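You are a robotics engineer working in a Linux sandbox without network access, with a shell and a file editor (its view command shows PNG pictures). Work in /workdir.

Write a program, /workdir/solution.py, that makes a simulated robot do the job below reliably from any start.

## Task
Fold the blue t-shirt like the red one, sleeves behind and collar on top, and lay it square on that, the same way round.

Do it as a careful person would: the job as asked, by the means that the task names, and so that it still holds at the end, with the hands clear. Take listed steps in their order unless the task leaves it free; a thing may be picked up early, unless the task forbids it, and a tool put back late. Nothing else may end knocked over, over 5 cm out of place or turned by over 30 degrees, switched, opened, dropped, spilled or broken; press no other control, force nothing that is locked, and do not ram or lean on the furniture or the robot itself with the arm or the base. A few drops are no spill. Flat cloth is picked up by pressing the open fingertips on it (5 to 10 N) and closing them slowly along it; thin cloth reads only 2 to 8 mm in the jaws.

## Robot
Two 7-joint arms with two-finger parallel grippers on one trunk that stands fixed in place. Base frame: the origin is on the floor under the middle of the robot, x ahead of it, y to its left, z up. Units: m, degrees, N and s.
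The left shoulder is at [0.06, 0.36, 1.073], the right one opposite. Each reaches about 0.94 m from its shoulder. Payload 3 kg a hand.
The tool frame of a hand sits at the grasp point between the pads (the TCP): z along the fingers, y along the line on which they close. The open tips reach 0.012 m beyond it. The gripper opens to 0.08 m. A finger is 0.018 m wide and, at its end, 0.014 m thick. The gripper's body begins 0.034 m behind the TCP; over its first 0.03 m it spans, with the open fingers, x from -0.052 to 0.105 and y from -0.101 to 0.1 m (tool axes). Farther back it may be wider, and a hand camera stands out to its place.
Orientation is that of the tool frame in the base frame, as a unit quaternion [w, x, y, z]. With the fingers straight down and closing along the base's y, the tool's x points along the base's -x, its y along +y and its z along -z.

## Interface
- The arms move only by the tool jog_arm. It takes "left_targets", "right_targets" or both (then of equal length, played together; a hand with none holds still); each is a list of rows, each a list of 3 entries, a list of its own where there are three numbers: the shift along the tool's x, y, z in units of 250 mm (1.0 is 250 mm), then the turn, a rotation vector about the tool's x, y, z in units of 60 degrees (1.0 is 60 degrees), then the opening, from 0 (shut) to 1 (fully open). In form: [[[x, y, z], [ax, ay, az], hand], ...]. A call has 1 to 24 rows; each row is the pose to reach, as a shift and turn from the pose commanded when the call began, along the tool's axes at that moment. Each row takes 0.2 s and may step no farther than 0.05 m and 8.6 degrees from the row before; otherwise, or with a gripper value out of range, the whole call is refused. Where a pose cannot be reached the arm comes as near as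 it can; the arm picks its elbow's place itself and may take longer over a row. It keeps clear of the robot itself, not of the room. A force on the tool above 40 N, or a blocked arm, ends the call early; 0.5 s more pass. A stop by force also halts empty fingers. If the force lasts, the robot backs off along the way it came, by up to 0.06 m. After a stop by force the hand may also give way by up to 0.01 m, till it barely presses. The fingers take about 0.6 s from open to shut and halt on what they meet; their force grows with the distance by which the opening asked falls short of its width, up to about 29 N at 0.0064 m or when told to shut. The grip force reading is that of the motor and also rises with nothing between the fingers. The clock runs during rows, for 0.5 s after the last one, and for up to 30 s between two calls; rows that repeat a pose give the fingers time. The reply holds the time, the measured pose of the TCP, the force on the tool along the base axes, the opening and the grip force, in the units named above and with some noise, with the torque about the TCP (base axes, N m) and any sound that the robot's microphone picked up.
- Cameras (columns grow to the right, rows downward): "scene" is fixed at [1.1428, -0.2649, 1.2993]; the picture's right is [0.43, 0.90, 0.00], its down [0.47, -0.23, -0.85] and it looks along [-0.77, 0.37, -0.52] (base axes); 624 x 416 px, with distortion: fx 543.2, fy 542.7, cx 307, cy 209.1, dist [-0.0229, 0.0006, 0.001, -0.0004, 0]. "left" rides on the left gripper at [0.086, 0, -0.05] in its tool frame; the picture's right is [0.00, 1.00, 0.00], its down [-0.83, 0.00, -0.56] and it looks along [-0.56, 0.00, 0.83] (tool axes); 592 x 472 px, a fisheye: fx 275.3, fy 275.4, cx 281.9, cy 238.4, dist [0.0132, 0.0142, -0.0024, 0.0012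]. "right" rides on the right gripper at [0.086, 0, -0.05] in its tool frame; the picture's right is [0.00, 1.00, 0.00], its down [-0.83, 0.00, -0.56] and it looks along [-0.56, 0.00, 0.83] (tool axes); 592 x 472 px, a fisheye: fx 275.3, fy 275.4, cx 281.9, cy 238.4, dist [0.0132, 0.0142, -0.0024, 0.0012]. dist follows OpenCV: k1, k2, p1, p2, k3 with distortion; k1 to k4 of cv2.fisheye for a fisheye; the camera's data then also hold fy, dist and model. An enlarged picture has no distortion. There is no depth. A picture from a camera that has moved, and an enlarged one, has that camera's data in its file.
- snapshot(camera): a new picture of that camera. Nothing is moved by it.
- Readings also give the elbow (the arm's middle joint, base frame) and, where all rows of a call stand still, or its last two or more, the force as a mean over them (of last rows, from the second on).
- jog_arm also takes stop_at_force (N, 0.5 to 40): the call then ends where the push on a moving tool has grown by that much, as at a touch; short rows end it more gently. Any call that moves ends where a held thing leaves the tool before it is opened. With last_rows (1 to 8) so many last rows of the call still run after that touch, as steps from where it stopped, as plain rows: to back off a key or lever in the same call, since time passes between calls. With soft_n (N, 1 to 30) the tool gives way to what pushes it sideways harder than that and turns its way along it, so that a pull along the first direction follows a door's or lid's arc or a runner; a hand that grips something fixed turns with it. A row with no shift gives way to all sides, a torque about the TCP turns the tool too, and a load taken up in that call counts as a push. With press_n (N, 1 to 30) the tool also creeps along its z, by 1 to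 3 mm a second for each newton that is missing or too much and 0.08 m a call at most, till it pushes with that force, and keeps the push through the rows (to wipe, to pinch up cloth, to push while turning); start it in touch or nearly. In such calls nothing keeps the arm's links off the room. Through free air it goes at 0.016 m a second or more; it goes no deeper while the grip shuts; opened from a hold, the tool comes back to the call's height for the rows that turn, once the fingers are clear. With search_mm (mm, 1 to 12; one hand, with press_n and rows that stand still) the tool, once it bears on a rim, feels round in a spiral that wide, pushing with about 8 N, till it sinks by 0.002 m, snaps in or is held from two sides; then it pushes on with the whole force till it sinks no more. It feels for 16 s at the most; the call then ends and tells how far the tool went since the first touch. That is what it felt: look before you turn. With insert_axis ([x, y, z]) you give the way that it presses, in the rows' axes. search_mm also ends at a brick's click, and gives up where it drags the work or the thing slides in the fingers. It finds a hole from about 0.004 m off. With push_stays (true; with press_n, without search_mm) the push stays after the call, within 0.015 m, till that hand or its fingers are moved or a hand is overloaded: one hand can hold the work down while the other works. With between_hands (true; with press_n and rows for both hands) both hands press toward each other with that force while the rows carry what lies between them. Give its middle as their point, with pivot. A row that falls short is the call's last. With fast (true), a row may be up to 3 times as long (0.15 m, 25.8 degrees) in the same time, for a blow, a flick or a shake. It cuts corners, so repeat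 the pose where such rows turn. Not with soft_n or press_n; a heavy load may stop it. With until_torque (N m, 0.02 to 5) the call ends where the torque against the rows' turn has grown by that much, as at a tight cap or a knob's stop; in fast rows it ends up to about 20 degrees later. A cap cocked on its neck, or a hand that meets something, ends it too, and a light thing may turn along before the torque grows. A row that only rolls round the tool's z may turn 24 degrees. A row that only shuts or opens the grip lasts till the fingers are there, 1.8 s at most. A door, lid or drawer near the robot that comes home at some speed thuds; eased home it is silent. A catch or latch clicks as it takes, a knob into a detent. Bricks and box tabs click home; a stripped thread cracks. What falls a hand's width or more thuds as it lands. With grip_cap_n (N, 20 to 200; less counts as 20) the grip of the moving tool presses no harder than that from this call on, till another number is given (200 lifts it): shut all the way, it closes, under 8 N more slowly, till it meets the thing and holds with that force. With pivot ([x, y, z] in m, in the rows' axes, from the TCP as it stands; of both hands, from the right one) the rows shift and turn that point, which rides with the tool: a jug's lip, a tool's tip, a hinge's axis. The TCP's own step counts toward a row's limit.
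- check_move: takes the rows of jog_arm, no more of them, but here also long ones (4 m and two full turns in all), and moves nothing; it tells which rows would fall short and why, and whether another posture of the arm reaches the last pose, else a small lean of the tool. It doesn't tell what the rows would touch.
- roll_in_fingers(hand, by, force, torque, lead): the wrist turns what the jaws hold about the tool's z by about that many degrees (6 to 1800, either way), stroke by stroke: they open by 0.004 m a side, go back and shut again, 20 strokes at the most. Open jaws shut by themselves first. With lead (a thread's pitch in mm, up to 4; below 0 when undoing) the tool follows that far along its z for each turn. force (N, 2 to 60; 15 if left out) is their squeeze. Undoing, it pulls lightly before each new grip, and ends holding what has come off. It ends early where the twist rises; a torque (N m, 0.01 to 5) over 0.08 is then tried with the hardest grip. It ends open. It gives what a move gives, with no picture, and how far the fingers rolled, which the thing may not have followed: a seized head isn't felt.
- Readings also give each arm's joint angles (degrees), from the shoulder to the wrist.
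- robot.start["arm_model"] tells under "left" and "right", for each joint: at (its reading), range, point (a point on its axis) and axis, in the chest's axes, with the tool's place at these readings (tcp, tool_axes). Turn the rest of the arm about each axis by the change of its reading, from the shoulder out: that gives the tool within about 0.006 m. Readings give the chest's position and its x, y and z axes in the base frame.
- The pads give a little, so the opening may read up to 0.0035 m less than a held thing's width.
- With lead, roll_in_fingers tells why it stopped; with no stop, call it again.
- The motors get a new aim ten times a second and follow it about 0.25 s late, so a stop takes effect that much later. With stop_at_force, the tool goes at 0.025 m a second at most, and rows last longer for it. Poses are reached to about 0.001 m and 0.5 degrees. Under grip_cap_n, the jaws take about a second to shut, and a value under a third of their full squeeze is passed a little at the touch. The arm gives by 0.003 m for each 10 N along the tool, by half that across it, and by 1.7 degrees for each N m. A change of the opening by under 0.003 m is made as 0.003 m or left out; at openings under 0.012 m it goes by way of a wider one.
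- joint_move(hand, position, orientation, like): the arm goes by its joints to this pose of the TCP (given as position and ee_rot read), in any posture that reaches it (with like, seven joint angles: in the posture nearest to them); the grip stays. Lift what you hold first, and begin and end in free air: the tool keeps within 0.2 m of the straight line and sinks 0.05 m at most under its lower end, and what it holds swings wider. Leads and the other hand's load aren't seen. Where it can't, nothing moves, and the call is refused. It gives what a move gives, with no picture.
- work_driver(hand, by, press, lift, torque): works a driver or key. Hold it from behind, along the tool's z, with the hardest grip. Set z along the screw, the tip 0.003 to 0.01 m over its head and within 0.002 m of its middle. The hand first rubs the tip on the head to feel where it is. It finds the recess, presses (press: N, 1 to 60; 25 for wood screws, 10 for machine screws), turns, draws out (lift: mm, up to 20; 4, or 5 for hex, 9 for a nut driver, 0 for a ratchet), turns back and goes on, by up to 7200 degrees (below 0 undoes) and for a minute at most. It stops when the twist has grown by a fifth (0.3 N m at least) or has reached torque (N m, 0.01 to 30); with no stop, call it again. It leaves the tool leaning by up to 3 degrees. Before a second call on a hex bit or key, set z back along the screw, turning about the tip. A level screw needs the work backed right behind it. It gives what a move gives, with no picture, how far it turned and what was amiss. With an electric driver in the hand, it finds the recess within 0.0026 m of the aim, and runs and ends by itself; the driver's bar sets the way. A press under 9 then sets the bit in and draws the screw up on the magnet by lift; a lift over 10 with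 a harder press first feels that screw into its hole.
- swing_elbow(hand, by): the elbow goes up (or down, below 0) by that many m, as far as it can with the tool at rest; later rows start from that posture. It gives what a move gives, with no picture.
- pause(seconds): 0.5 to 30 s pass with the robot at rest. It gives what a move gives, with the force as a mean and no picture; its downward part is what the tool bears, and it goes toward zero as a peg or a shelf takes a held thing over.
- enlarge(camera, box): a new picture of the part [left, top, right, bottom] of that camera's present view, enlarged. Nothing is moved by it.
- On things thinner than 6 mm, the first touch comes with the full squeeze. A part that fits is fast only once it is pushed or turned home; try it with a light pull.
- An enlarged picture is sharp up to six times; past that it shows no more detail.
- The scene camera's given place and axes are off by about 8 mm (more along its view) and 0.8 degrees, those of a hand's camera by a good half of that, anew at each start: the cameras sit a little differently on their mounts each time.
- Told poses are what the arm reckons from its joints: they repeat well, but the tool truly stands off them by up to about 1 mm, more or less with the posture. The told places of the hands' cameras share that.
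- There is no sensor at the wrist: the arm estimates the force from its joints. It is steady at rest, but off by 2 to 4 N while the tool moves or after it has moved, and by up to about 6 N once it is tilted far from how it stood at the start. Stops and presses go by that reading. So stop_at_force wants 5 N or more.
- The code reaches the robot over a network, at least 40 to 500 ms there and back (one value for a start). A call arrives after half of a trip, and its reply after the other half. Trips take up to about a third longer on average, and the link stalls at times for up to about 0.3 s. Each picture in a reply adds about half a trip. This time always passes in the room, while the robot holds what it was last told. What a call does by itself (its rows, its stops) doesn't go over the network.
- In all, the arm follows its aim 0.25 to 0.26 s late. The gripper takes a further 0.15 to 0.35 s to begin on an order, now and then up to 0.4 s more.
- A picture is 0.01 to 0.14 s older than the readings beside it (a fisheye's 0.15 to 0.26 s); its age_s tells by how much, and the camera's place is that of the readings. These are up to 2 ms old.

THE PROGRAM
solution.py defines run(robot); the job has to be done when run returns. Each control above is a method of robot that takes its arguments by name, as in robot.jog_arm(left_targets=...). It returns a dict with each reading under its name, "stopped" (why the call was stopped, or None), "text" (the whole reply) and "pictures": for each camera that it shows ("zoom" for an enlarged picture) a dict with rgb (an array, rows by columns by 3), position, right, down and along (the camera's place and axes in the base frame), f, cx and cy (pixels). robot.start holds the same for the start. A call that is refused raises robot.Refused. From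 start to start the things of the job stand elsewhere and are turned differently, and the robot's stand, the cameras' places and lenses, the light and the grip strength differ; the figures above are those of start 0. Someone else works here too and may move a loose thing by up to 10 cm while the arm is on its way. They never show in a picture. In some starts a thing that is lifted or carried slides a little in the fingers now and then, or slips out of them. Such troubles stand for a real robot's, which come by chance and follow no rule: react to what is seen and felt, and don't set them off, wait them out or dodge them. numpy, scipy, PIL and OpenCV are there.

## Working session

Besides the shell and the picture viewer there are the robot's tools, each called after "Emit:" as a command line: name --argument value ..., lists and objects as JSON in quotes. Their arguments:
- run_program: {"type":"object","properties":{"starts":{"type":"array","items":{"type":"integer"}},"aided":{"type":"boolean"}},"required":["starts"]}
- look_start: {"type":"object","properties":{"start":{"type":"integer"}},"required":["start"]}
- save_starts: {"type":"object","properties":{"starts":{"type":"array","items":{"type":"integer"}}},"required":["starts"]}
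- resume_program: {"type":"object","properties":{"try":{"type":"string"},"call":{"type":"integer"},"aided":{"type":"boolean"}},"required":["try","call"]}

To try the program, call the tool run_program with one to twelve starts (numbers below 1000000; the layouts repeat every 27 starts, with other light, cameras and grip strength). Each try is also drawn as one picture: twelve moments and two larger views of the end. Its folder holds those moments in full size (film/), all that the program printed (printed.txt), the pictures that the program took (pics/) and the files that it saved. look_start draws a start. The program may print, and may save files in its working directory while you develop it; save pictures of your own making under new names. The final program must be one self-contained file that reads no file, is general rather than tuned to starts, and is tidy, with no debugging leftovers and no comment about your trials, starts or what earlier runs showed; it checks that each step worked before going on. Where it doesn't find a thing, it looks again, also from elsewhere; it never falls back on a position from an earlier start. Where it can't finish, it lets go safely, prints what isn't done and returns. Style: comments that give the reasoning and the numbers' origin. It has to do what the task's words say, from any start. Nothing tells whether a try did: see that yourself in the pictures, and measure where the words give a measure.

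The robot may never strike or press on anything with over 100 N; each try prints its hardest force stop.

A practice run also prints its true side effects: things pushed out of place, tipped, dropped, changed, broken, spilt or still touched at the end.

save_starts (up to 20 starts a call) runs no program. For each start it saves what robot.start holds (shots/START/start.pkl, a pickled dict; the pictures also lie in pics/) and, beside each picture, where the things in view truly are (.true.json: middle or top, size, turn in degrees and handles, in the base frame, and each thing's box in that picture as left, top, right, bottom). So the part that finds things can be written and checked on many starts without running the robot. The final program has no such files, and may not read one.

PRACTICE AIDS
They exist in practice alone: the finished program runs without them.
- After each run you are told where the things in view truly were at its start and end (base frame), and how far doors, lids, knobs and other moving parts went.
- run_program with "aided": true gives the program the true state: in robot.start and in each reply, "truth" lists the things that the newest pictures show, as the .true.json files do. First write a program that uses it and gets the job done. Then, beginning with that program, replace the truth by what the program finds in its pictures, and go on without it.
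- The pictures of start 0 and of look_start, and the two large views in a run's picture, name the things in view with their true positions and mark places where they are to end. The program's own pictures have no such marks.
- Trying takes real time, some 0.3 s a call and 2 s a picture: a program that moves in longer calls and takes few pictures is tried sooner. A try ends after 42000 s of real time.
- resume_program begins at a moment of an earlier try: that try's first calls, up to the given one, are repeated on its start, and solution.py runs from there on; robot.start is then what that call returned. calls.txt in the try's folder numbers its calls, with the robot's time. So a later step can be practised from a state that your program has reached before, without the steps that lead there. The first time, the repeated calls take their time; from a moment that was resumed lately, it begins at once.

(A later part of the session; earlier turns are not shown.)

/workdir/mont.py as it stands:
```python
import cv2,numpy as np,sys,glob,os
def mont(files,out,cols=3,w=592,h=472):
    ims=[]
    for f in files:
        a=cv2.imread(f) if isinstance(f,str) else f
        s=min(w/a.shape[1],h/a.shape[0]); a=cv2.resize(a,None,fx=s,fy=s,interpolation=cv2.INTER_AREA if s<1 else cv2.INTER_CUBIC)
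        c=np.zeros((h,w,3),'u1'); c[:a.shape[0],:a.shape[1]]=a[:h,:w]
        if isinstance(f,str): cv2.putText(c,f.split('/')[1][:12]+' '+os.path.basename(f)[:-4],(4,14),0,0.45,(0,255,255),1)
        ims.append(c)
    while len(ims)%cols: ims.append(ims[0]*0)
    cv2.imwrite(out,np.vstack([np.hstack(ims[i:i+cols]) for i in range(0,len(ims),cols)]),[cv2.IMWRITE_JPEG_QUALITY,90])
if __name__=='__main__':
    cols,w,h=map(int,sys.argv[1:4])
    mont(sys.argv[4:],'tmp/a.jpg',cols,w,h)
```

```bash
cd /workdir; cat > base.py <<'E'
import numpy as np, cv2, time, os, pickle, glob
from scipy.spatial.transform import Rotation as Rot, Slerp
SIDES=('left','right')
def quat2R(q): return Rot.from_quat([q[1],q[2],q[3],q[0]]).as_matrix()
def R2quat(R):
    q=Rot.from_matrix(R).as_quat(); return [float(q[3]),float(q[0]),float(q[1]),float(q[2])]
DOWN=np.diag([-1.,1,-1])
def orient(yaw=0., lean=0., roll=0.):
    """fingers down; heading yaw (deg); tips leaned toward the heading by lean"""
    return (Rot.from_euler('z',yaw,degrees=True)*Rot.from_euler('y',-lean,degrees=True)*Rot.from_euler('x',roll,degrees=True)).as_matrix()@DOWN
def leaned(yaw, toward, lean):
    a=np.radians(toward); return Rot.from_rotvec(np.radians(lean)*np.array([np.sin(a),-np.cos(a),0])).as_matrix()@orient(yaw)
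LOG=open('log.txt','w') if 'runs' in os.getcwd() else None
def say(*a): print(*a,file=LOG,flush=True)
class Bot:
    def __init__(s, robot):
        s.r=robot; s.last=robot.start; s.grip={h:(1.0 if s.last[h+'_width']>0.07 else 0.0 if s.last[h+'_width']<0.02 else s.last[h+'_width']/0.08) for h in SIDES}
        s.t0=time.time(); s.n=0; s.truth=None; s.note(robot.start)
    def note(s,r):
        for t in r.get('truth',[]):
            if 'blue' in t['name']: s.truth=t
    def pos(s,h): return np.array(s.last[h+'_position'])
    def rot(s,h): return quat2R(s.last[h+'_ee_rot'])
    def log(s,tag):
        L=s.last
        say(f"[{time.time()-s.t0:5.0f}] t={L['t']} {tag}", *[f"{h[0]}:{np.round(L[h+'_position'],3).tolist()} Fz{L[h+'_force'][2]} w{L[h+'_width']}" for h in SIDES],(L['stopped'] or ''), *[l for l in L['text'].split('\n') if ':' not in l or 'short' in l])
    def rows(s, paths, **kw):
        n=len(next(iter(paths.values())))
        for i in range(0,n,24):
            a={}
            for h,path in paths.items():
                p0,R0=s.pos(h),s.rot(h)
                a[h+'_targets']=[[ (R0.T@(p-p0)/0.25).tolist(), (Rot.from_matrix(R0.T@R).as_rotvec(degrees=True)/60).tolist(), float(g)] for p,R,g in path[i:i+24]]
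                s.grip[h]=path[min(i+23,n-1)][2]
            s.last=s.r.jog_arm(**a,**kw)
            if s.last['stopped']: break
        return s.last
    def path(s, step=0.045, turn=8.2, tag='', ease=False, **kw):
        """kw: hand -> list of waypoints (p,R,grip), equal lengths"""
        W={h:kw.pop(h) for h in SIDES if h in kw}
        for h in W:
            cur=(s.pos(h),s.rot(h),s.grip[h]); out=[cur]
            for g in W[h]:
                g=list(g)+[None]*3
                cur=(np.array(g[0],float) if g[0] is not None else cur[0], g[1] if g[1] is not None else cur[1], g[2] if g[2] is not None else cur[2]); out.append(cur)
            W[h]=out
        m=len(next(iter(W.values())))
        T=[0]
        for i in range(1,m):
            T.append(T[-1]+max(1e-3,*[max(np.linalg.norm(w[i][0]-w[i-1][0])/step,np.degrees(Rot.from_matrix(w[i-1][1].T@w[i][1]).magnitude())/turn) for w in W.values()]))
        n=int(np.ceil(T[-1])); v=np.ones(n)
        if ease: v=np.convolve(v,np.ones(6))
        ts=np.minimum(np.cumsum(v)/v.sum()*T[-1],T[-1])
        paths={}
        for h,w in W.items():
            Rs=Slerp(T,Rot.from_matrix([x[1] for x in w]))(ts).as_matrix()
            P=np.array([np.interp(ts,T,[x[0][k] for x in w]) for k in range(3)]).T
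            paths[h]=[(P[j],Rs[j],w[max(1,int(np.searchsorted(T,ts[j]-1e-9)))][2]) for j in range(len(ts))]
        s.rows(paths,**kw); s.log('path '+tag); return s.last
    def move(s,**kw):
        for h in SIDES:
            if h in kw: kw[h]=[kw[h]]
        return s.path(**kw)
    def hand(s,**kw):
        s.rows({h:[(s.pos(h),s.rot(h),g)] for h,g in kw.items()}); s.log('hand')
    def pinch(s,h,p,R,open_=0.6,z=0.728):
        s.path(**{h:[([*p,z+0.09],R,open_),([*p,z+0.03],),]})
        P=np.array([*p,z+0.019])
        s.rows({h:[(P,R,open_)]*2},press_n=6); s.log('press')
        P=s.pos(h)
        s.rows({h:[(P,R,g) for g in (open_/2,0,0)]},press_n=6); s.log('pinch')
    def snap(s,*cs):
        for c in cs:
            r=s.r.snapshot(camera=c); s.note(r); s.last={**r,'stopped':None} if 'left_position' in r else s.last
            f=sorted(glob.glob('pics/*.png'))[-1]
            if s.truth: say('   ',f,s.truth['own_corners'],s.truth['neck'],s.truth['lies_open'],s.truth['top_z'])
            else: say('   ',f)
        return r['pictures'][c]
    def corner(s,n): return np.array(s.truth['own_corners'][{'H1':0,'H2':1,'S2':2,'S1':3}[n]])
E
cat > solution.py <<'E'
import sys, os
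sys.path.insert(0,'/workdir')
from base import *
def ray(u,v,z):
    c=np.array([0.581,-0.0198,1.0864]); d=np.array([0.0742,0.0012,-0.9972])+np.array([0,1,0.001])*(u-287.7)/512.5+np.array([.9972,0,.0742])*(v-291.7)/512.5
    return c+d*(z-c[2])/d[2]
def airgrab(b,h,name,up=0.018):
    sg=1 if h=='left' else -1
    R=orient(-90*sg,88)
    b.snap(h)
    c=b.corner(name)
    b.move(**{h:(c+[0,sg*0.13,up],R,1)})
    cs=[]
    for i in range(4): b.snap(h); cs.append(b.corner(name))
    c=np.mean(cs,0)
    b.move(**{h:(c+[0,-sg*0.004,up],R,1)},step=0.03)
    b.snap(h)
    b.hand(**{h:0}); b.snap(h)
def run(robot):
    b=Bot(robot)
    k=int(os.getcwd().split('start')[-1])//27
    tip={9:ray(143,315,.755),10:ray(452,423,.745),11:ray(148,455,.765)}.get(k,ray(319,193,.735))
    c=np.array([0.655,-0.018]); d=tip[:2]-c; d/=np.linalg.norm(d)
    yaw=np.degrees(np.arctan2(-d[1],-d[0])); p=tip[:2]-0.012*d
    if yaw<-80: yaw+=360
    if k==10: yaw=-75
    say('yaw',yaw)
    table=k in (0,1,2,3,9,10,11)
    if table: b.move(left=([0.6,0.25,1.1],orient(-60,0)),right=([*p,0.9],orient(yaw/2)))
    else: b.path(left=[([0.5,0.32,1.1],orient(-90,0)),([0.47,0.30,1.1],orient(-90,88))],right=[([*p,0.9],orient(yaw/2)),([*p,0.85],orient(yaw))])
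    b.pinch('right',p,orient(yaw))
    if table:
        y2={1:90,2:170,3:-80}.get(k,0)
        b.path(right=[([*p,1.0],),([0.66,-0.08,1.24],orient((yaw+y2)/2)),([0.70,-0.08,1.24],orient(y2))],ease=True)
        b.snap('left','scene')
        b.move(right=([0.50,-0.12,1.02],),step=0.04); b.snap('left','scene')
        b.move(right=([0.36,-0.15,0.78],),step=0.04); b.snap('left','scene')
        b.move(left=([0.56,0.10,1.1],orient(-40,-15))); b.snap('left')
        return
    b.path(right=[([*p,1.05],),([0.46,-0.08,1.45],orient(0))],ease=True)
    b.snap('left')
    if k in (4,):
        for y in (45,90,135): b.move(right=(None,orient(y))); b.snap('left','right')
    b.move(right=(None,orient({4:90,5:90,6:90,7:45,8:90}[k])),ease=True); b.snap('left','right')
    if k in (4,5):
        airgrab(b,'left','S2'); w=0.215
    elif k==8:
        airgrab(b,'left','H1'); w=0.155
    else:
        airgrab(b,'left','H2')
        b.path(right=[([0.46,-0.3,1.3],orient(90,0))],left=[([0.46,0.05,1.15],orient(-90,45))]); b.snap('scene','left')
        b.hand(right=1)
        b.path(left=[([0.46,0.08,1.45],orient(-90,0))],right=[([0.47,-0.30,1.2],orient(90,88))],ease=True); b.snap('right')
        if k==6:
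            for y in (-135,-180,-135,-90,-45,0): b.move(left=(None,orient(y))); b.snap('right')
        b.snap('left')
        d=b.corner('H1')-np.array(b.truth['centre']); a=np.degrees(np.arctan2(d[1],d[0])); say('H1 dir',a)
        y0=0 if k==6 else -90
        y=(y0+(-90-a)+210)%360-210; y=np.clip(y,-210,80)
        b.path(left=[(None,orient((y0+y)/2)),(None,orient(y))],ease=True)
        airgrab(b,'right','H1',0.01); w=0.135
    b.path(left=[([0.55,w*.7,1.25],orient(-90,40)),([0.6,w,1.25],orient(-90,20))],right=[([0.55,-w*.7,1.25],orient(90,40)),([0.6,-w,1.25],orient(90,20))],ease=True)
    b.snap('scene','left','right')
    def both(x,z,l=15): return dict(left=([x,w,z],leaned(-90,-20,l)),right=([x,-w,z],leaned(90,20,l)))
    if k==4:
        b.move(**both(0.42,1.12),ease=True); b.snap('scene')
        b.move(**both(0.66,0.85)); b.snap('scene')
        b.move(**both(0.84,0.77,20)); b.snap('scene','left','right')
    else:
        b.move(**both(0.88,1.16,45),ease=True); b.snap('scene')
        b.move(**both(0.75,0.92,25)); b.snap('scene')
        b.move(**both(0.58,0.79,10)); b.snap('scene','left','right')
    b.hand(left=0.5,right=0.5)
    b.path(left=[(b.pos('left')+[0,0,0.1],),([0.66,0.16,1.1],orient(-20,0),1)],right=[(b.pos('right')+[0,0,0.1],),([0.66,-0.16,1.1],orient(20,0),1)])
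    b.snap('left','right','scene')
E
```

```text
(no output)
```

Emit:
run_program --starts '[0,27,54,81,108,135,162,189,216,243,270,297]' --aided true

```text
start 0: the program ran to its end; ended at 20 s after 15 calls; force stops 0; side effects: child tee is still touched; picture: runs/007_start0/film.png
truly, at the start (base frame, m): blue t-shirt middle [0.666, -0.018, 0.752], its own corners (two of the hem, then the upper outer ends) [[0.659, -0.073, 0.733], [0.663, -0.012, 0.732], [0.736, -0.023, 0.731], [0.545, 0.006, 0.732]], the middle of its top edge [0.661, 0.039, 0.732], 22% lying open; folded red t-shirt middle [0.528, 0.227, 0.761], turned -61.0 degrees; folded white t-shirt middle [0.534, 0.229, 0.74], turned -62.0 degrees
truly, at the end (base frame, m): blue t-shirt middle [0.577, -0.127, 0.735], its own corners (two of the hem, then the upper outer ends) [[0.638, -0.09, 0.746], [0.68, -0.089, 0.732], [0.729, -0.018, 0.734], [0.355, -0.151, 0.766]], the middle of its top edge [0.52, -0.081, 0.714], 34% lying open; folded red t-shirt middle [0.528, 0.227, 0.761], turned -61.0 degrees; folded white t-shirt middle [0.534, 0.229, 0.74], turned -62.0 degrees

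start 27: the program ran to its end; ended at 23 s after 15 calls; force stops 0; side effects: child tee is still touched; picture: runs/007_start27/film.png
truly, at the start (base frame, m): blue t-shirt middle [0.666, -0.018, 0.752], its own corners (two of the hem, then the upper outer ends) [[0.659, -0.073, 0.733], [0.663, -0.012, 0.732], [0.736, -0.023, 0.731], [0.545, 0.006, 0.732]], the middle of its top edge [0.661, 0.039, 0.732], 22% lying open; folded red t-shirt middle [0.528, 0.227, 0.761], turned -61.0 degrees; folded white t-shirt middle [0.534, 0.229, 0.74], turned -62.0 degrees
truly, at the end (base frame, m): blue t-shirt middle [0.547, -0.1, 0.721], its own corners (two of the hem, then the upper outer ends) [[0.55, -0.096, 0.738], [0.729, -0.117, 0.731], [0.649, -0.041, 0.731], [0.359, -0.161, 0.77]], the middle of its top edge [0.506, -0.1, 0.625], 34% lying open; folded red t-shirt middle [0.528, 0.227, 0.761], turned -61.0 degrees; folded white t-shirt middle [0.534, 0.229, 0.74], turned -62.0 degrees

start 54: the program ran to its end; ended at 29 s after 16 calls; force stops 0; side effects: child tee is still touched; picture: runs/007_start54/film.png
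truly, at the start (base frame, m): blue t-shirt middle [0.666, -0.018, 0.752], its own corners (two of the hem, then the upper outer ends) [[0.659, -0.073, 0.733], [0.663, -0.012, 0.732], [0.736, -0.023, 0.731], [0.545, 0.006, 0.732]], the middle of its top edge [0.661, 0.039, 0.732], 22% lying open; folded red t-shirt middle [0.528, 0.227, 0.761], turned -61.0 degrees; folded white t-shirt middle [0.534, 0.229, 0.74], turned -62.0 degrees
truly, at the end (base frame, m): blue t-shirt middle [0.347, -0.148, 0.499], its own corners (two of the hem, then the upper outer ends) [[0.365, -0.176, 0.425], [0.384, -0.062, 0.266], [0.355, -0.198, 0.302], [0.367, -0.153, 0.767]], the middle of its top edge [0.418, -0.183, 0.544], 15% lying open; folded red t-shirt middle [0.528, 0.227, 0.761], turned -61.0 degrees

start 81: the program ran to its end; ended at 22 s after 15 calls; force stops 0; side effects: child tee is still touched; picture: runs/007_start81/film.png
truly, at the start (base frame, m): blue t-shirt middle [0.666, -0.018, 0.752], its own corners (two of the hem, then the upper outer ends) [[0.659, -0.073, 0.733], [0.663, -0.012, 0.732], [0.736, -0.023, 0.731], [0.545, 0.006, 0.732]], the middle of its top edge [0.661, 0.039, 0.732], 22% lying open; folded red t-shirt middle [0.528, 0.227, 0.761], turned -61.0 degrees; folded white t-shirt middle [0.534, 0.229, 0.74], turned -62.0 degrees
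truly, at the end (base frame, m): blue t-shirt middle [0.355, -0.178, 0.499], its own corners (two of the hem, then the upper outer ends) [[0.326, -0.22, 0.428], [0.319, -0.136, 0.262], [0.385, -0.185, 0.295], [0.361, -0.147, 0.77]], the middle of its top edge [0.38, -0.097, 0.542], 12% lying open; folded red t-shirt middle [0.528, 0.227, 0.761], turned -61.0 degrees; folded white t-shirt middle [0.534, 0.229, 0.74], turned -62.0 degrees

start 108: the program ran to its end; ended at 55 s after 45 calls; force stops 0; side effects: none; picture: runs/007_start108/film.png
truly, at the start (base frame, m): blue t-shirt middle [0.666, -0.018, 0.752], its own corners (two of the hem, then the upper outer ends) [[0.659, -0.073, 0.733], [0.663, -0.012, 0.732], [0.736, -0.023, 0.731], [0.545, 0.006, 0.732]], the middle of its top edge [0.661, 0.039, 0.732], 22% lying open; folded red t-shirt middle [0.528, 0.227, 0.761], turned -61.0 degrees; folded white t-shirt middle [0.534, 0.229, 0.74], turned -62.0 degrees
truly, at the end (base frame, m): blue t-shirt middle [0.747, 0.021, 0.736], its own corners (two of the hem, then the upper outer ends) [[0.536, -0.109, 0.719], [0.58, 0.133, 0.753], [0.837, 0.244, 0.734], [0.839, -0.231, 0.741]], the middle of its top edge [0.736, 0.009, 0.736], 70% lying open; folded red t-shirt middle [0.528, 0.227, 0.761], turned -61.0 degrees; folded white t-shirt middle [0.534, 0.229, 0.74], turned -62.0 degrees

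start 135: the program ran to its end; ended at 42 s after 36 calls; force stops 0; side effects: none; picture: runs/007_start135/film.png
truly, at the start (base frame, m): blue t-shirt middle [0.666, -0.018, 0.752], its own corners (two of the hem, then the upper outer ends) [[0.659, -0.073, 0.733], [0.663, -0.012, 0.732], [0.736, -0.023, 0.731], [0.545, 0.006, 0.732]], the middle of its top edge [0.661, 0.039, 0.732], 22% lying open; folded red t-shirt middle [0.528, 0.227, 0.761], turned -61.0 degrees; folded white t-shirt middle [0.534, 0.229, 0.74], turned -62.0 degrees
truly, at the end (base frame, m): blue t-shirt middle [0.667, 0.022, 0.744], its own corners (two of the hem, then the upper outer ends) [[0.844, -0.107, 0.732], [0.798, 0.202, 0.742], [0.572, 0.229, 0.773], [0.589, -0.18, 0.665]], the middle of its top edge [0.561, 0.016, 0.732], 62% lying open; folded red t-shirt middle [0.527, 0.227, 0.761], turned -61.0 degrees; folded white t-shirt middle [0.533, 0.229, 0.74], turned -62.0 degrees

start 162: the program ran to its end; ended at 87 s after 67 calls; force stops 0; side effects: none; picture: runs/007_start162/film.png
truly, at the start (base frame, m): blue t-shirt middle [0.666, -0.018, 0.752], its own corners (two of the hem, then the upper outer ends) [[0.659, -0.073, 0.733], [0.663, -0.012, 0.732], [0.736, -0.023, 0.731], [0.545, 0.006, 0.732]], the middle of its top edge [0.661, 0.039, 0.732], 22% lying open; folded red t-shirt middle [0.528, 0.227, 0.761], turned -61.0 degrees; folded white t-shirt middle [0.534, 0.229, 0.74], turned -62.0 degrees
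truly, at the end (base frame, m): blue t-shirt middle [0.656, -0.08, 0.741], its own corners (two of the hem, then the upper outer ends) [[0.544, -0.153, 0.724], [0.578, 0.148, 0.733], [0.704, -0.1, 0.76], [0.815, -0.138, 0.731]], the middle of its top edge [0.632, -0.196, 0.71], 38% lying open; folded red t-shirt middle [0.528, 0.227, 0.761], turned -61.0 degrees; folded white t-shirt middle [0.534, 0.229, 0.74], turned -62.0 degrees

start 189: the program ran to its end; ended at 69 s after 54 calls; force stops 0; side effects: none; picture: runs/007_start189/film.png
truly, at the start (base frame, m): blue t-shirt middle [0.666, -0.018, 0.752], its own corners (two of the hem, then the upper outer ends) [[0.659, -0.073, 0.733], [0.663, -0.012, 0.732], [0.736, -0.023, 0.731], [0.545, 0.006, 0.732]], the middle of its top edge [0.661, 0.039, 0.732], 22% lying open; folded red t-shirt middle [0.528, 0.227, 0.761], turned -61.0 degrees; folded white t-shirt middle [0.534, 0.229, 0.74], turned -62.0 degrees
truly, at the end (base frame, m): blue t-shirt middle [0.766, -0.015, 0.74], its own corners (two of the hem, then the upper outer ends) [[0.569, -0.14, 0.707], [0.561, 0.105, 0.741], [0.898, 0.129, 0.749], [0.894, -0.172, 0.748]], the middle of its top edge [0.877, -0.014, 0.732], 72% lying open; folded red t-shirt middle [0.528, 0.227, 0.761], turned -61.0 degrees; folded white t-shirt middle [0.534, 0.229, 0.74], turned -62.0 degrees

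start 216: the program ran to its end; ended at 59 s after 36 calls; force stops 0; side effects: none; picture: runs/007_start216/film.png
truly, at the start (base frame, m): blue t-shirt middle [0.666, -0.018, 0.752], its own corners (two of the hem, then the upper outer ends) [[0.659, -0.073, 0.733], [0.663, -0.012, 0.732], [0.736, -0.023, 0.731], [0.545, 0.006, 0.732]], the middle of its top edge [0.661, 0.039, 0.732], 22% lying open; folded red t-shirt middle [0.528, 0.227, 0.761], turned -61.0 degrees; folded white t-shirt middle [0.534, 0.229, 0.74], turned -62.0 degrees
truly, at the end (base frame, m): blue t-shirt middle [0.619, 0.089, 0.752], its own corners (two of the hem, then the upper outer ends) [[0.576, 0.162, 0.785], [0.807, 0.22, 0.732], [0.593, 0.205, 0.773], [0.577, -0.158, 0.711]], the middle of its top edge [0.613, 0.075, 0.732], 41% lying open; folded red t-shirt middle [0.528, 0.227, 0.761], turned -61.0 degrees; folded white t-shirt middle [0.533, 0.229, 0.74], turned -62.0 degrees

start 243: the program ran to its end; ended at 21 s after 15 calls; force stops 0; side effects: child tee is still touched; picture: runs/007_start243/film.png
truly, at the start (base frame, m): blue t-shirt middle [0.666, -0.018, 0.752], its own corners (two of the hem, then the upper outer ends) [[0.659, -0.073, 0.733], [0.663, -0.012, 0.732], [0.736, -0.023, 0.731], [0.545, 0.006, 0.732]], the middle of its top edge [0.661, 0.039, 0.732], 22% lying open; folded red t-shirt middle [0.528, 0.227, 0.761], turned -61.0 degrees; folded white t-shirt middle [0.534, 0.229, 0.74], turned -62.0 degrees
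truly, at the end (base frame, m): blue t-shirt middle [0.39, -0.15, 0.553], its own corners (two of the hem, then the upper outer ends) [[0.327, -0.16, 0.7], [0.334, -0.222, 0.625], [0.41, -0.22, 0.375], [0.341, -0.092, 0.422]], the middle of its top edge [0.378, -0.11, 0.382], 11% lying open; folded red t-shirt middle [0.528, 0.227, 0.761], turned -61.0 degrees; folded white t-shirt middle [0.534, 0.229, 0.74], turned -62.0 degrees

start 270: the program ran to its end; ended at 21 s after 15 calls; force stops 0; side effects: child tee is still touched; picture: runs/007_start270/film.png
truly, at the start (base frame, m): blue t-shirt middle [0.666, -0.018, 0.752], its own corners (two of the hem, then the upper outer ends) [[0.659, -0.073, 0.733], [0.663, -0.012, 0.732], [0.736, -0.023, 0.731], [0.545, 0.006, 0.732]], the middle of its top edge [0.661, 0.039, 0.732], 22% lying open; folded red t-shirt middle [0.528, 0.227, 0.761], turned -61.0 degrees; folded white t-shirt middle [0.534, 0.229, 0.74], turned -62.0 degrees
truly, at the end (base frame, m): blue t-shirt middle [0.393, -0.154, 0.568], its own corners (two of the hem, then the upper outer ends) [[0.367, -0.144, 0.375], [0.452, -0.193, 0.336], [0.342, -0.126, 0.494], [0.352, -0.167, 0.603]], the middle of its top edge [0.361, -0.14, 0.744], 11% lying open; folded red t-shirt middle [0.528, 0.227, 0.761], turned -61.0 degrees; folded white t-shirt middle [0.534, 0.229, 0.74], turned -62.0 degrees

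start 297: the program ran to its end; ended at 26 s after 16 calls; force stops 0; side effects: child tee is still touched; picture: runs/007_start297/film.png
truly, at the start (base frame, m): blue t-shirt middle [0.666, -0.018, 0.752], its own corners (two of the hem, then the upper outer ends) [[0.659, -0.073, 0.733], [0.663, -0.012, 0.732], [0.736, -0.023, 0.731], [0.545, 0.006, 0.732]], the middle of its top edge [0.661, 0.039, 0.732], 22% lying open; folded red t-shirt middle [0.528, 0.227, 0.761], turned -61.0 degrees; folded white t-shirt middle [0.534, 0.229, 0.74], turned -62.0 degrees
truly, at the end (base frame, m): blue t-shirt middle [0.391, -0.152, 0.63], its own corners (two of the hem, then the upper outer ends) [[0.377, -0.125, 0.679], [0.369, -0.13, 0.681], [0.344, -0.152, 0.62], [0.423, -0.131, 0.391]], the middle of its top edge [0.381, -0.169, 0.529], 12% lying open; folded red t-shirt middle [0.528, 0.227, 0.761], turned -61.0 degrees; folded white t-shirt middle [0.534, 0.229, 0.74], turned -62.0 degrees
```

```bash
cd /workdir; cut -c1-170 runs/007_start189/log.txt | grep -v pics/ ; python3 mont.py 4 470 375 $(for s in 108 135 189 162; do ls runs/007_start$s/pics/*.png | tail -11 | sed -n '1p;6p;9p;10p'; done)
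```

```text
yaw -9.790990538473261
[    3] t=5.2 path  l:[0.471, 0.3, 1.1] Fz1.8 w0.08 r:[0.552, 0.0, 0.85] Fz-0.9 w0.08 
[   23] t=6.3 path  l:[0.471, 0.3, 1.1] Fz2.3 w0.08 r:[0.552, -0.0, 0.758] Fz1.0 w0.048 
[   52] t=7.3 press l:[0.47, 0.3, 1.1] Fz2.3 w0.08 r:[0.553, 0.0, 0.745] Fz5.5 w0.0482 
[  214] t=13.3 pinch l:[0.47, 0.3, 1.1] Fz1.6 w0.08 r:[0.552, -0.0, 0.745] Fz6.0 w0.0035 
[  317] t=18.5 path  l:[0.471, 0.3, 1.1] Fz3.0 w0.08 r:[0.465, -0.082, 1.447] Fz-0.9 w0.0035 
[  360] t=21.4 path  l:[0.47, 0.3, 1.1] Fz1.8 w0.08 r:[0.465, -0.082, 1.448] Fz-1.2 w0.0035 
[  394] t=24.0 path  l:[0.48, 0.023, 0.958] Fz1.9 w0.08 r:[0.465, -0.082, 1.447] Fz-1.0 w0.0035 
[  429] t=26.3 path  l:[0.482, -0.111, 0.96] Fz1.9 w0.08 r:[0.465, -0.081, 1.447] Fz-1.2 w0.0035 
[  520] t=32.0 hand l:[0.482, -0.111, 0.959] Fz2.0 w0.0019 r:[0.465, -0.081, 1.447] Fz-0.6 w0.0035 
[  562] t=34.0 path  l:[0.461, 0.05, 1.149] Fz-0.4 w0.0019 r:[0.46, -0.301, 1.299] Fz-0.7 w0.0035 
[  590] t=35.9 hand l:[0.461, 0.051, 1.149] Fz-0.4 w0.0019 r:[0.461, -0.3, 1.3] Fz-0.8 w0.0795 
[  631] t=39.7 path  l:[0.461, 0.08, 1.45] Fz-2.0 w0.0019 r:[0.47, -0.3, 1.2] Fz-1.6 w0.0795 
H1 dir 152.03776779562563
[  670] t=44.7 path  l:[0.461, 0.08, 1.45] Fz-0.7 w0.0016 r:[0.47, -0.3, 1.2] Fz-1.4 w0.0795 
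[  686] t=46.5 path  l:[0.461, 0.08, 1.45] Fz-3.5 w0.0016 r:[0.515, -0.103, 1.183] Fz-2.1 w0.0795 
[  709] t=48.6 path  l:[0.461, 0.08, 1.45] Fz-1.4 w0.0016 r:[0.514, 0.034, 1.184] Fz-1.9 w0.0795 
[  728] t=50.8 hand l:[0.461, 0.08, 1.45] Fz-1.2 w0.0016 r:[0.515, 0.034, 1.183] Fz-1.3 w0.0024 
[  780] t=56.1 path  l:[0.6, 0.134, 1.25] Fz-0.7 w0.0016 r:[0.6, -0.136, 1.25] Fz-0.5 w0.0024 
[  812] t=59.5 path  l:[0.88, 0.133, 1.161] Fz-0.2 w0.0016 r:[0.881, -0.135, 1.16] Fz-0.7 w0.0024 
[  830] t=61.7 path  l:[0.75, 0.135, 0.921] Fz0.2 w0.0016 r:[0.749, -0.135, 0.921] Fz-1.2 w0.0024 
[  852] t=63.5 path  l:[0.579, 0.135, 0.791] Fz-0.8 w0.0016 r:[0.579, -0.134, 0.789] Fz0.3 w0.0024 
[  874] t=65.4 hand l:[0.579, 0.135, 0.79] Fz0.3 w0.0397 r:[0.58, -0.134, 0.79] Fz-0.2 w0.0403 
[  884] t=68.2 path  l:[0.659, 0.159, 1.102] Fz-2.4 w0.0795 r:[0.659, -0.159, 1.1] Fz0.2 w0.08 
```

View /workdir/tmp/a.jpg

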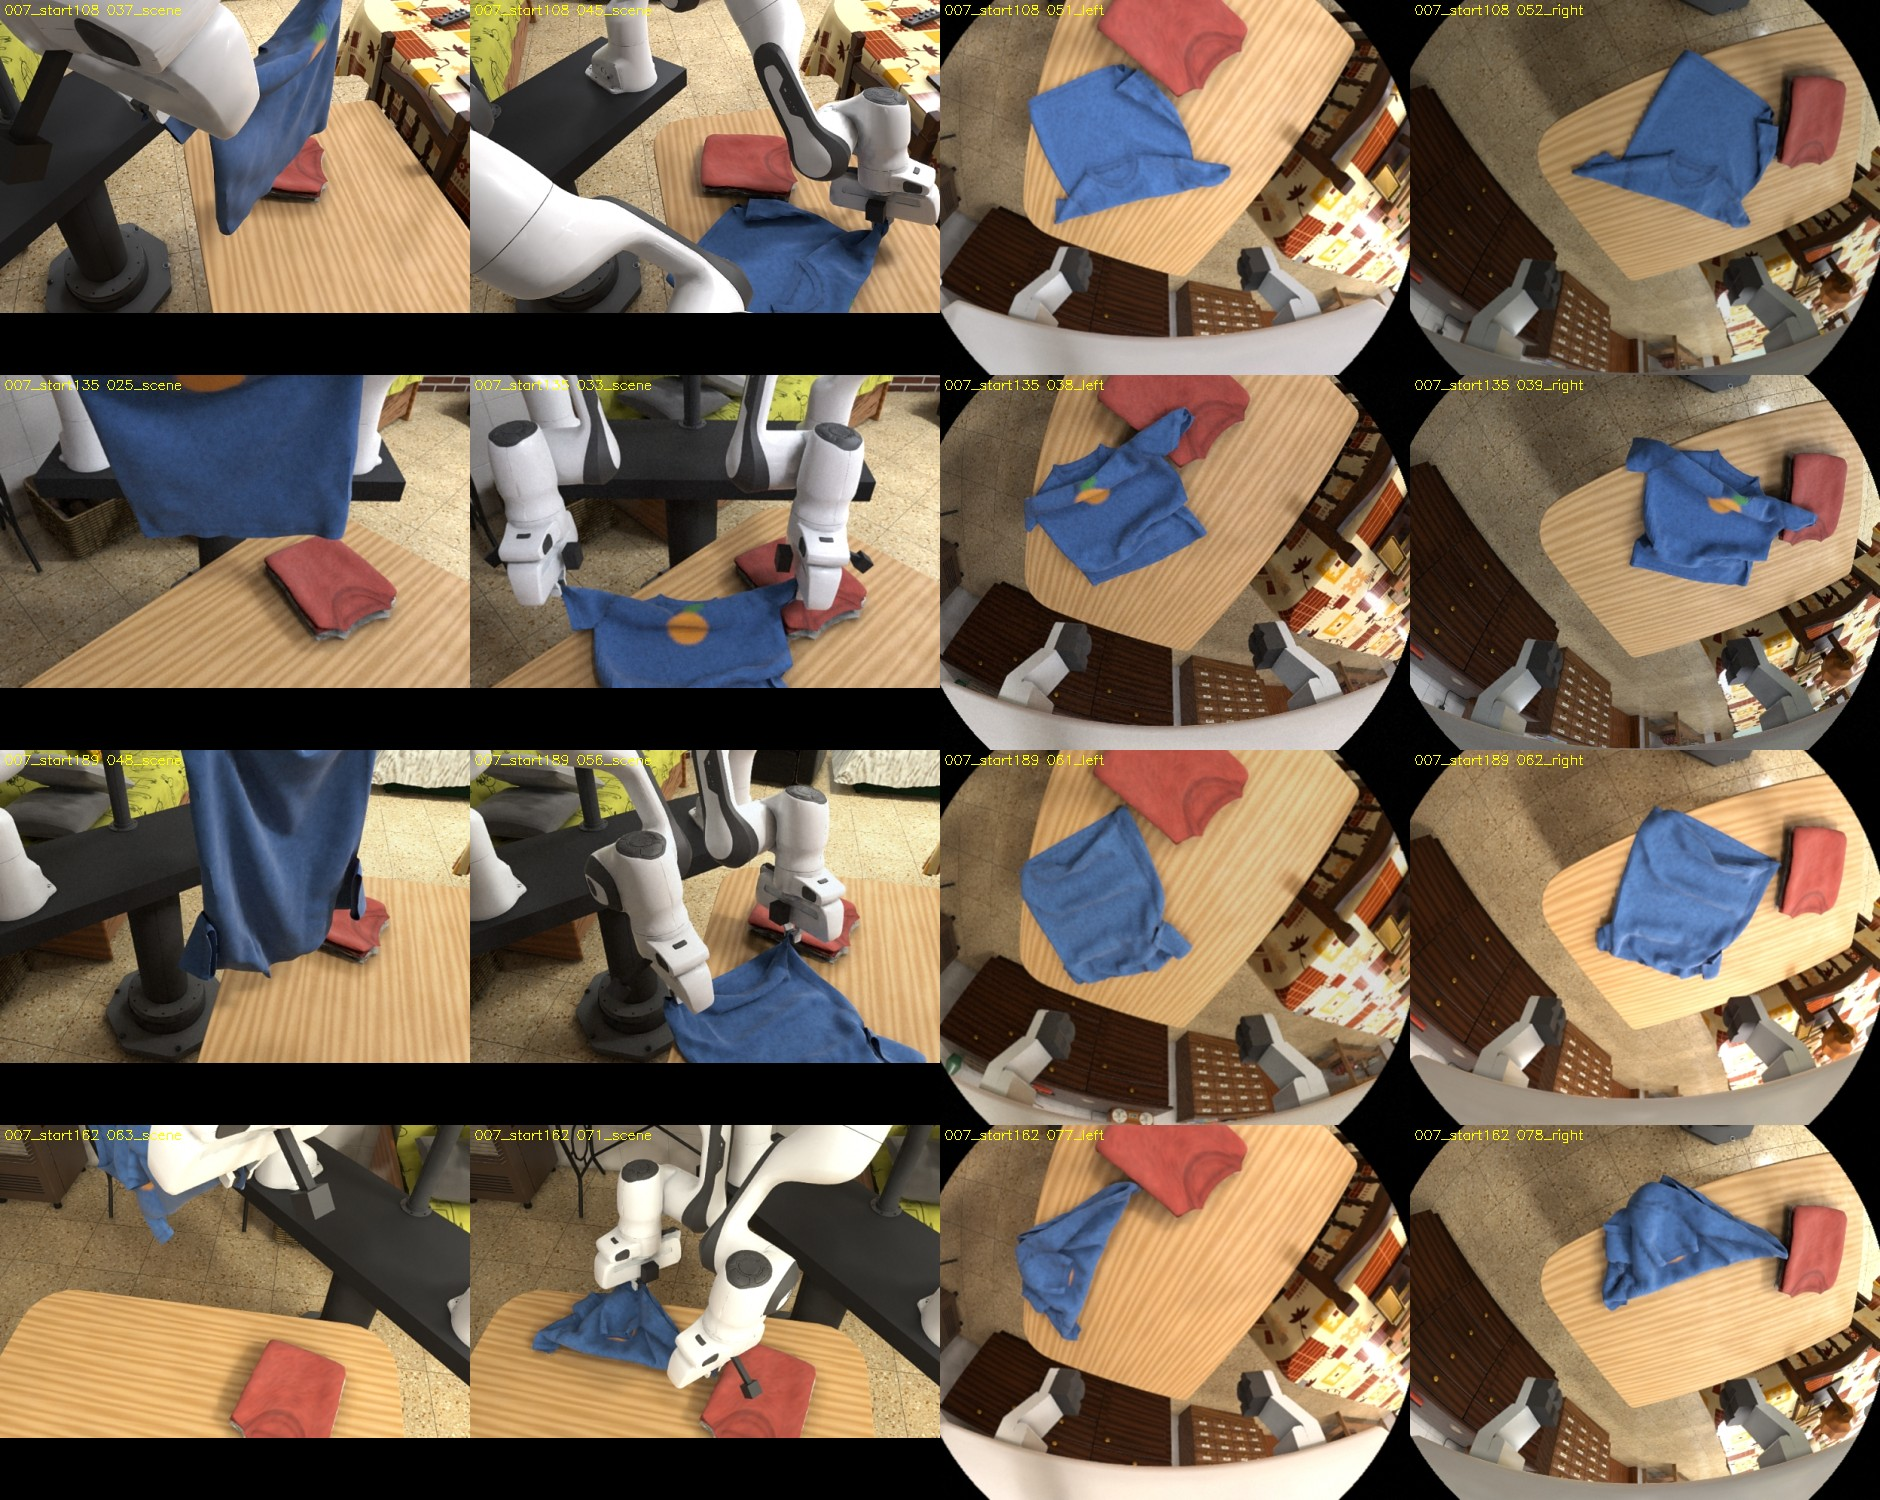

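```bash
cd /workdir; grep pics/ runs/007_start108/log.txt | head -18 | cut -c1-150; python3 mont.py 5 400 320 $(ls runs/007_start108/pics/*.png | sed -n '4,13p;17,19p') $(ls runs/007_start108/pics/*.png | sed -n '21,22p')
```

```text
    pics/009_left.png [[0.53, -0.084, 1.102], [0.457, -0.098, 0.947], [0.537, -0.05, 0.986], [0.456, -0.077, 1.437]] [0.432, -0.037, 1.212] 0.14 1.447
    pics/011_left.png [[0.505, -0.031, 1.101], [0.478, -0.106, 0.947], [0.477, -0.011, 0.984], [0.457, -0.083, 1.437]] [0.41, -0.087, 1.213] 0.14 1.44
    pics/012_right.png [[0.502, -0.03, 1.1], [0.481, -0.106, 0.947], [0.473, -0.015, 0.984], [0.457, -0.083, 1.437]] [0.411, -0.091, 1.213] 0.14 1.448
    pics/014_left.png [[0.449, -0.018, 1.1], [0.492, -0.083, 0.945], [0.416, -0.034, 0.984], [0.462, -0.086, 1.437]] [0.435, -0.129, 1.213] 0.14 1.448
    pics/015_right.png [[0.451, -0.019, 1.099], [0.496, -0.081, 0.945], [0.421, -0.035, 0.983], [0.462, -0.086, 1.437]] [0.44, -0.13, 1.213] 0.14 1.44
    pics/018_left.png [[0.411, -0.048, 1.098], [0.487, -0.062, 0.944], [0.401, -0.084, 0.983], [0.469, -0.085, 1.437]] [0.48, -0.135, 1.213] 0.14 1.44
    pics/019_right.png [[0.413, -0.044, 1.098], [0.489, -0.058, 0.944], [0.404, -0.077, 0.982], [0.469, -0.085, 1.437]] [0.479, -0.135, 1.213] 0.14 1.
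    pics/022_left.png [[0.464, -0.017, 1.097], [0.483, -0.091, 0.944], [0.427, -0.024, 0.982], [0.462, -0.087, 1.437]] [0.416, -0.121, 1.212] 0.14 1.4
    pics/023_right.png [[0.457, -0.017, 1.097], [0.491, -0.088, 0.943], [0.423, -0.031, 0.982], [0.462, -0.087, 1.437]] [0.425, -0.127, 1.212] 0.14 1.
    pics/024_left.png [[0.454, -0.018, 1.097], [0.494, -0.086, 0.943], [0.421, -0.034, 0.982], [0.462, -0.087, 1.437]] [0.43, -0.129, 1.212] 0.14 1.44
    pics/026_left.png [[0.457, -0.017, 1.097], [0.491, -0.088, 0.943], [0.423, -0.031, 0.982], [0.462, -0.087, 1.437]] [0.426, -0.127, 1.212] 0.14 1.4
    pics/027_left.png [[0.458, -0.017, 1.097], [0.49, -0.089, 0.944], [0.423, -0.03, 0.982], [0.462, -0.087, 1.437]] [0.425, -0.127, 1.212] 0.14 1.447
    pics/028_left.png [[0.459, -0.017, 1.097], [0.489, -0.09, 0.944], [0.424, -0.029, 0.982], [0.462, -0.087, 1.437]] [0.424, -0.126, 1.212] 0.14 1.44
    pics/029_left.png [[0.46, -0.017, 1.097], [0.489, -0.09, 0.944], [0.424, -0.028, 0.982], [0.462, -0.087, 1.437]] [0.423, -0.125, 1.212] 0.14 1.447
    pics/032_left.png [[0.451, -0.024, 1.096], [0.492, -0.086, 0.944], [0.419, -0.046, 0.982], [0.462, -0.087, 1.437]] [0.432, -0.133, 1.214] 0.13 1.4
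    pics/034_left.png [[0.454, -0.023, 1.096], [0.492, -0.088, 0.943], [0.423, -0.044, 0.98], [0.462, -0.087, 1.437]] [0.428, -0.132, 1.214] 0.13 1.44
    pics/037_scene.png [[0.591, -0.1, 0.918], [0.613, 0.197, 0.953], [0.6, 0.23, 1.233], [0.599, -0.219, 1.237]] [0.548, 0.011, 1.142] 0.23 1.272
    pics/038_left.png [[0.606, -0.101, 0.917], [0.606, 0.196, 0.953], [0.6, 0.229, 1.233], [0.599, -0.219, 1.237]] [0.548, 0.011, 1.142] 0.24 1.272
```

View /workdir/tmp/a.jpg

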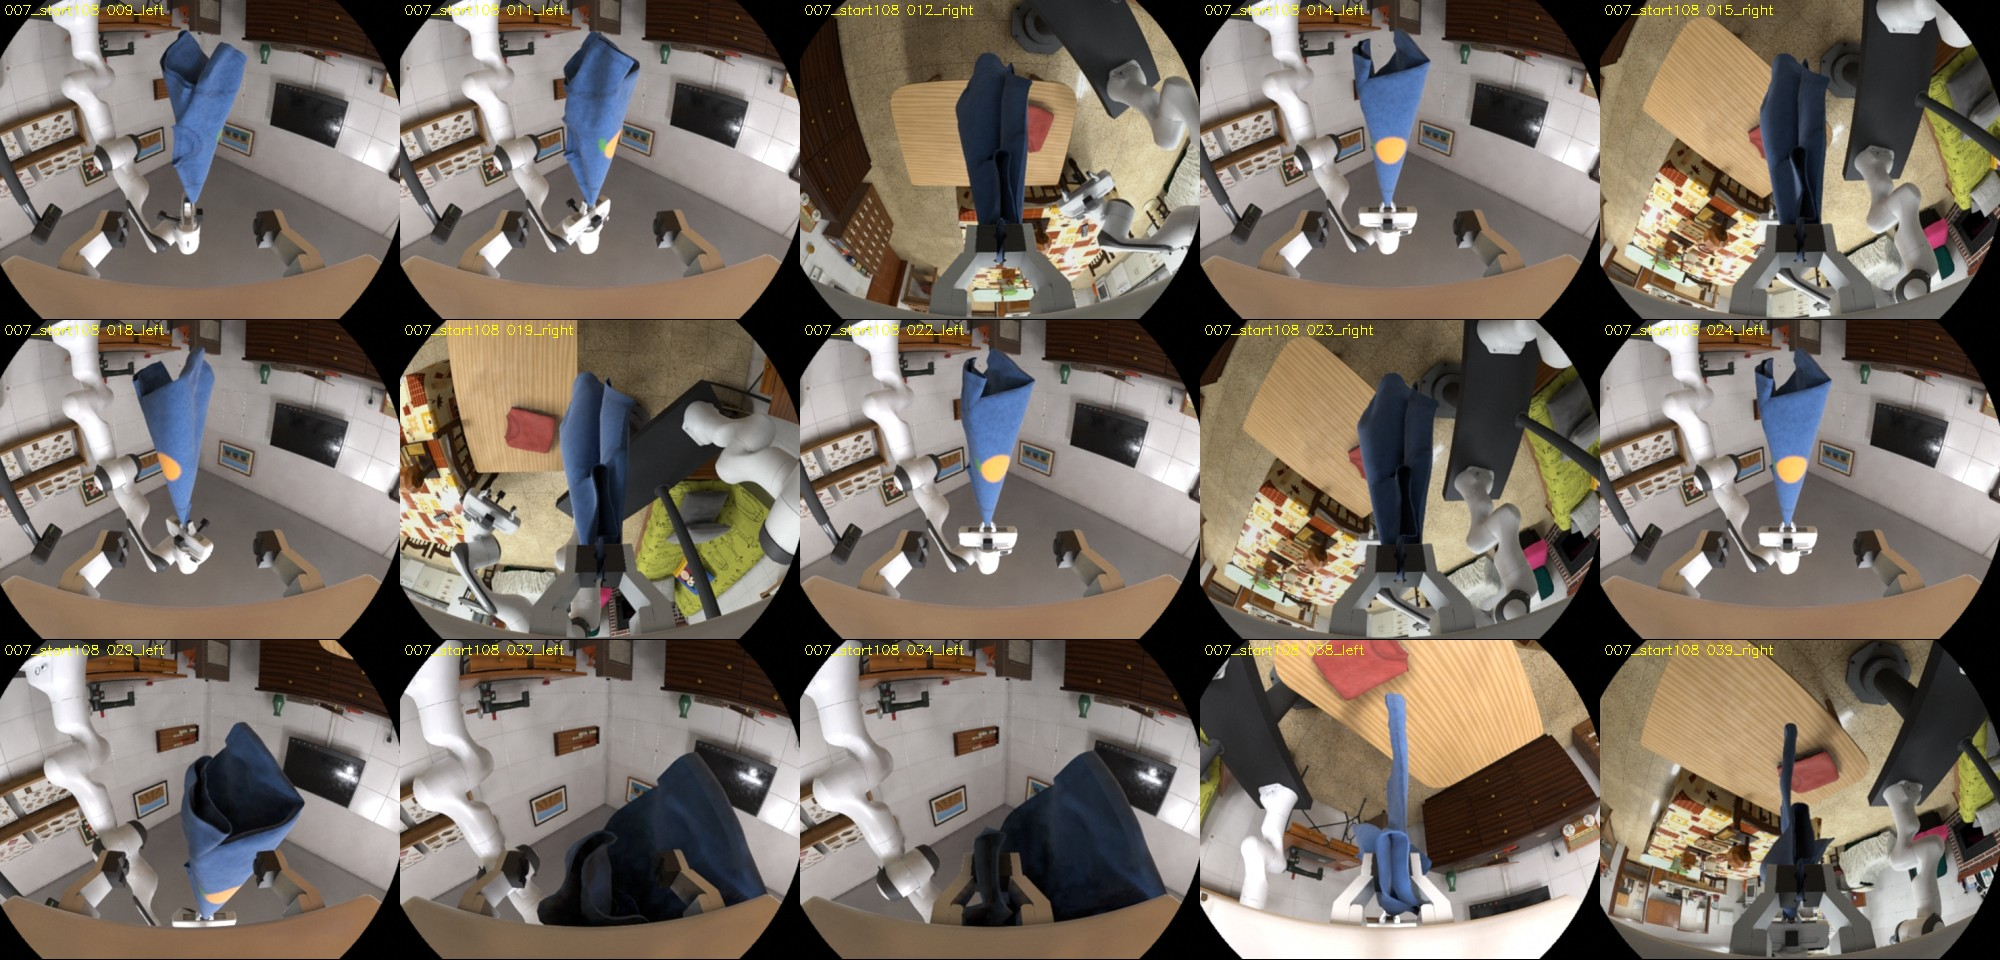

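```bash
cd /workdir; for s in 135 162 189 216; do grep pics/ runs/007_start$s/log.txt | sed -n 4p | cut -c1-150; done; grep pics/ runs/007_start162/log.txt | sed -n '14,30p' | cut -c1-150;  python3 mont.py 5 400 320 $(for s in 135 162 189 216; do ls runs/007_start$s/pics/*.png | sed -n '5p'; done) $(ls runs/007_start162/pics/*.png | sed -n '13p;16,22p;24p;29p') $(ls runs/007_start189/pics/*.png | sed -n '13p;16p;18p;22,23p')
```

```text
    pics/012_left.png [[0.442, -0.056, 1.098], [0.473, -0.086, 0.948], [0.443, -0.016, 0.985], [0.462, -0.093, 1.438]] [0.405, -0.114, 1.214] 0.14 1.4
    pics/013_left.png [[0.447, -0.093, 1.1], [0.47, -0.069, 0.945], [0.426, -0.021, 0.987], [0.461, -0.087, 1.439]] [0.429, -0.111, 1.215] 0.13 1.447
    pics/013_left.png [[0.477, -0.045, 1.093], [0.482, -0.107, 0.941], [0.47, -0.012, 0.982], [0.458, -0.088, 1.438]] [0.411, -0.097, 1.212] 0.14 1.44
    pics/014_left.png [[0.45, -0.052, 1.095], [0.488, -0.073, 0.944], [0.421, -0.021, 0.986], [0.462, -0.085, 1.442]] [0.419, -0.118, 1.214] 0.15 1.45
    pics/033_right.png [[0.493, 0.123, 1.167], [0.478, 0.09, 1.448], [0.412, 0.139, 1.156], [0.434, 0.001, 0.965]] [0.48, 0.08, 1.051] 0.13 1.469
    pics/035_right.png [[0.513, 0.092, 1.167], [0.478, 0.073, 1.448], [0.459, 0.158, 1.155], [0.392, 0.036, 0.965]] [0.476, 0.067, 1.05] 0.13 1.47
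    pics/038_right.png [[0.48, 0.13, 1.166], [0.478, 0.088, 1.448], [0.399, 0.131, 1.154], [0.451, 0.008, 0.964]] [0.476, 0.087, 1.049] 0.13 1.469
    pics/040_right.png [[0.432, 0.129, 1.165], [0.465, 0.1, 1.447], [0.38, 0.067, 1.154], [0.515, 0.03, 0.964]] [0.463, 0.099, 1.048] 0.13 1.469
    pics/042_right.png [[0.405, 0.097, 1.165], [0.445, 0.099, 1.448], [0.41, 0.016, 1.154], [0.531, 0.08, 0.964]] [0.448, 0.097, 1.048] 0.13 1.47
    pics/045_right.png [[0.405, 0.055, 1.166], [0.435, 0.076, 1.448], [0.466, -0.001, 1.154], [0.513, 0.129, 0.963]] [0.436, 0.083, 1.049] 0.13 1.471
    pics/046_left.png [[0.401, 0.061, 1.167], [0.435, 0.076, 1.448], [0.456, 0.0, 1.154], [0.524, 0.121, 0.963]] [0.434, 0.085, 1.049] 0.13 1.471
    pics/048_right.png [[0.469, 0.02, 1.166], [0.456, 0.057, 1.448], [0.537, 0.064, 1.153], [0.425, 0.149, 0.962]] [0.45, 0.055, 1.048] 0.13 1.472
    pics/051_right.png [[0.469, 0.02, 1.166], [0.456, 0.058, 1.448], [0.537, 0.064, 1.153], [0.426, 0.15, 0.962]] [0.45, 0.055, 1.048] 0.13 1.472
    pics/052_right.png [[0.469, 0.021, 1.166], [0.456, 0.057, 1.448], [0.537, 0.065, 1.153], [0.425, 0.15, 0.963]] [0.45, 0.056, 1.048] 0.13 1.472
    pics/053_right.png [[0.469, 0.02, 1.166], [0.456, 0.057, 1.448], [0.537, 0.064, 1.153], [0.426, 0.15, 0.962]] [0.45, 0.056, 1.048] 0.13 1.472
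    pics/054_right.png [[0.468, 0.02, 1.166], [0.456, 0.057, 1.448], [0.537, 0.064, 1.153], [0.427, 0.151, 0.962]] [0.45, 0.055, 1.048] 0.13 1.472
    pics/056_right.png [[0.469, 0.02, 1.166], [0.455, 0.057, 1.448], [0.537, 0.064, 1.153], [0.426, 0.15, 0.963]] [0.45, 0.055, 1.048] 0.13 1.472
    pics/059_right.png [[0.47, 0.019, 1.165], [0.455, 0.057, 1.448], [0.524, 0.051, 1.152], [0.423, 0.149, 0.962]] [0.458, 0.052, 1.048] 0.13 1.472
    pics/063_scene.png [[0.6, -0.147, 1.25], [0.608, 0.152, 1.24], [0.643, -0.099, 1.111], [0.559, -0.16, 0.913]] [0.642, -0.202, 1.147] 0.17 1.273
    pics/064_left.png [[0.6, -0.147, 1.25], [0.608, 0.152, 1.24], [0.644, -0.1, 1.112], [0.559, -0.159, 0.913]] [0.642, -0.199, 1.146] 0.17 1.273
    pics/065_right.png [[0.6, -0.147, 1.25], [0.608, 0.152, 1.24], [0.643, -0.1, 1.111], [0.556, -0.16, 0.914]] [0.641, -0.202, 1.147] 0.17 1.273
```

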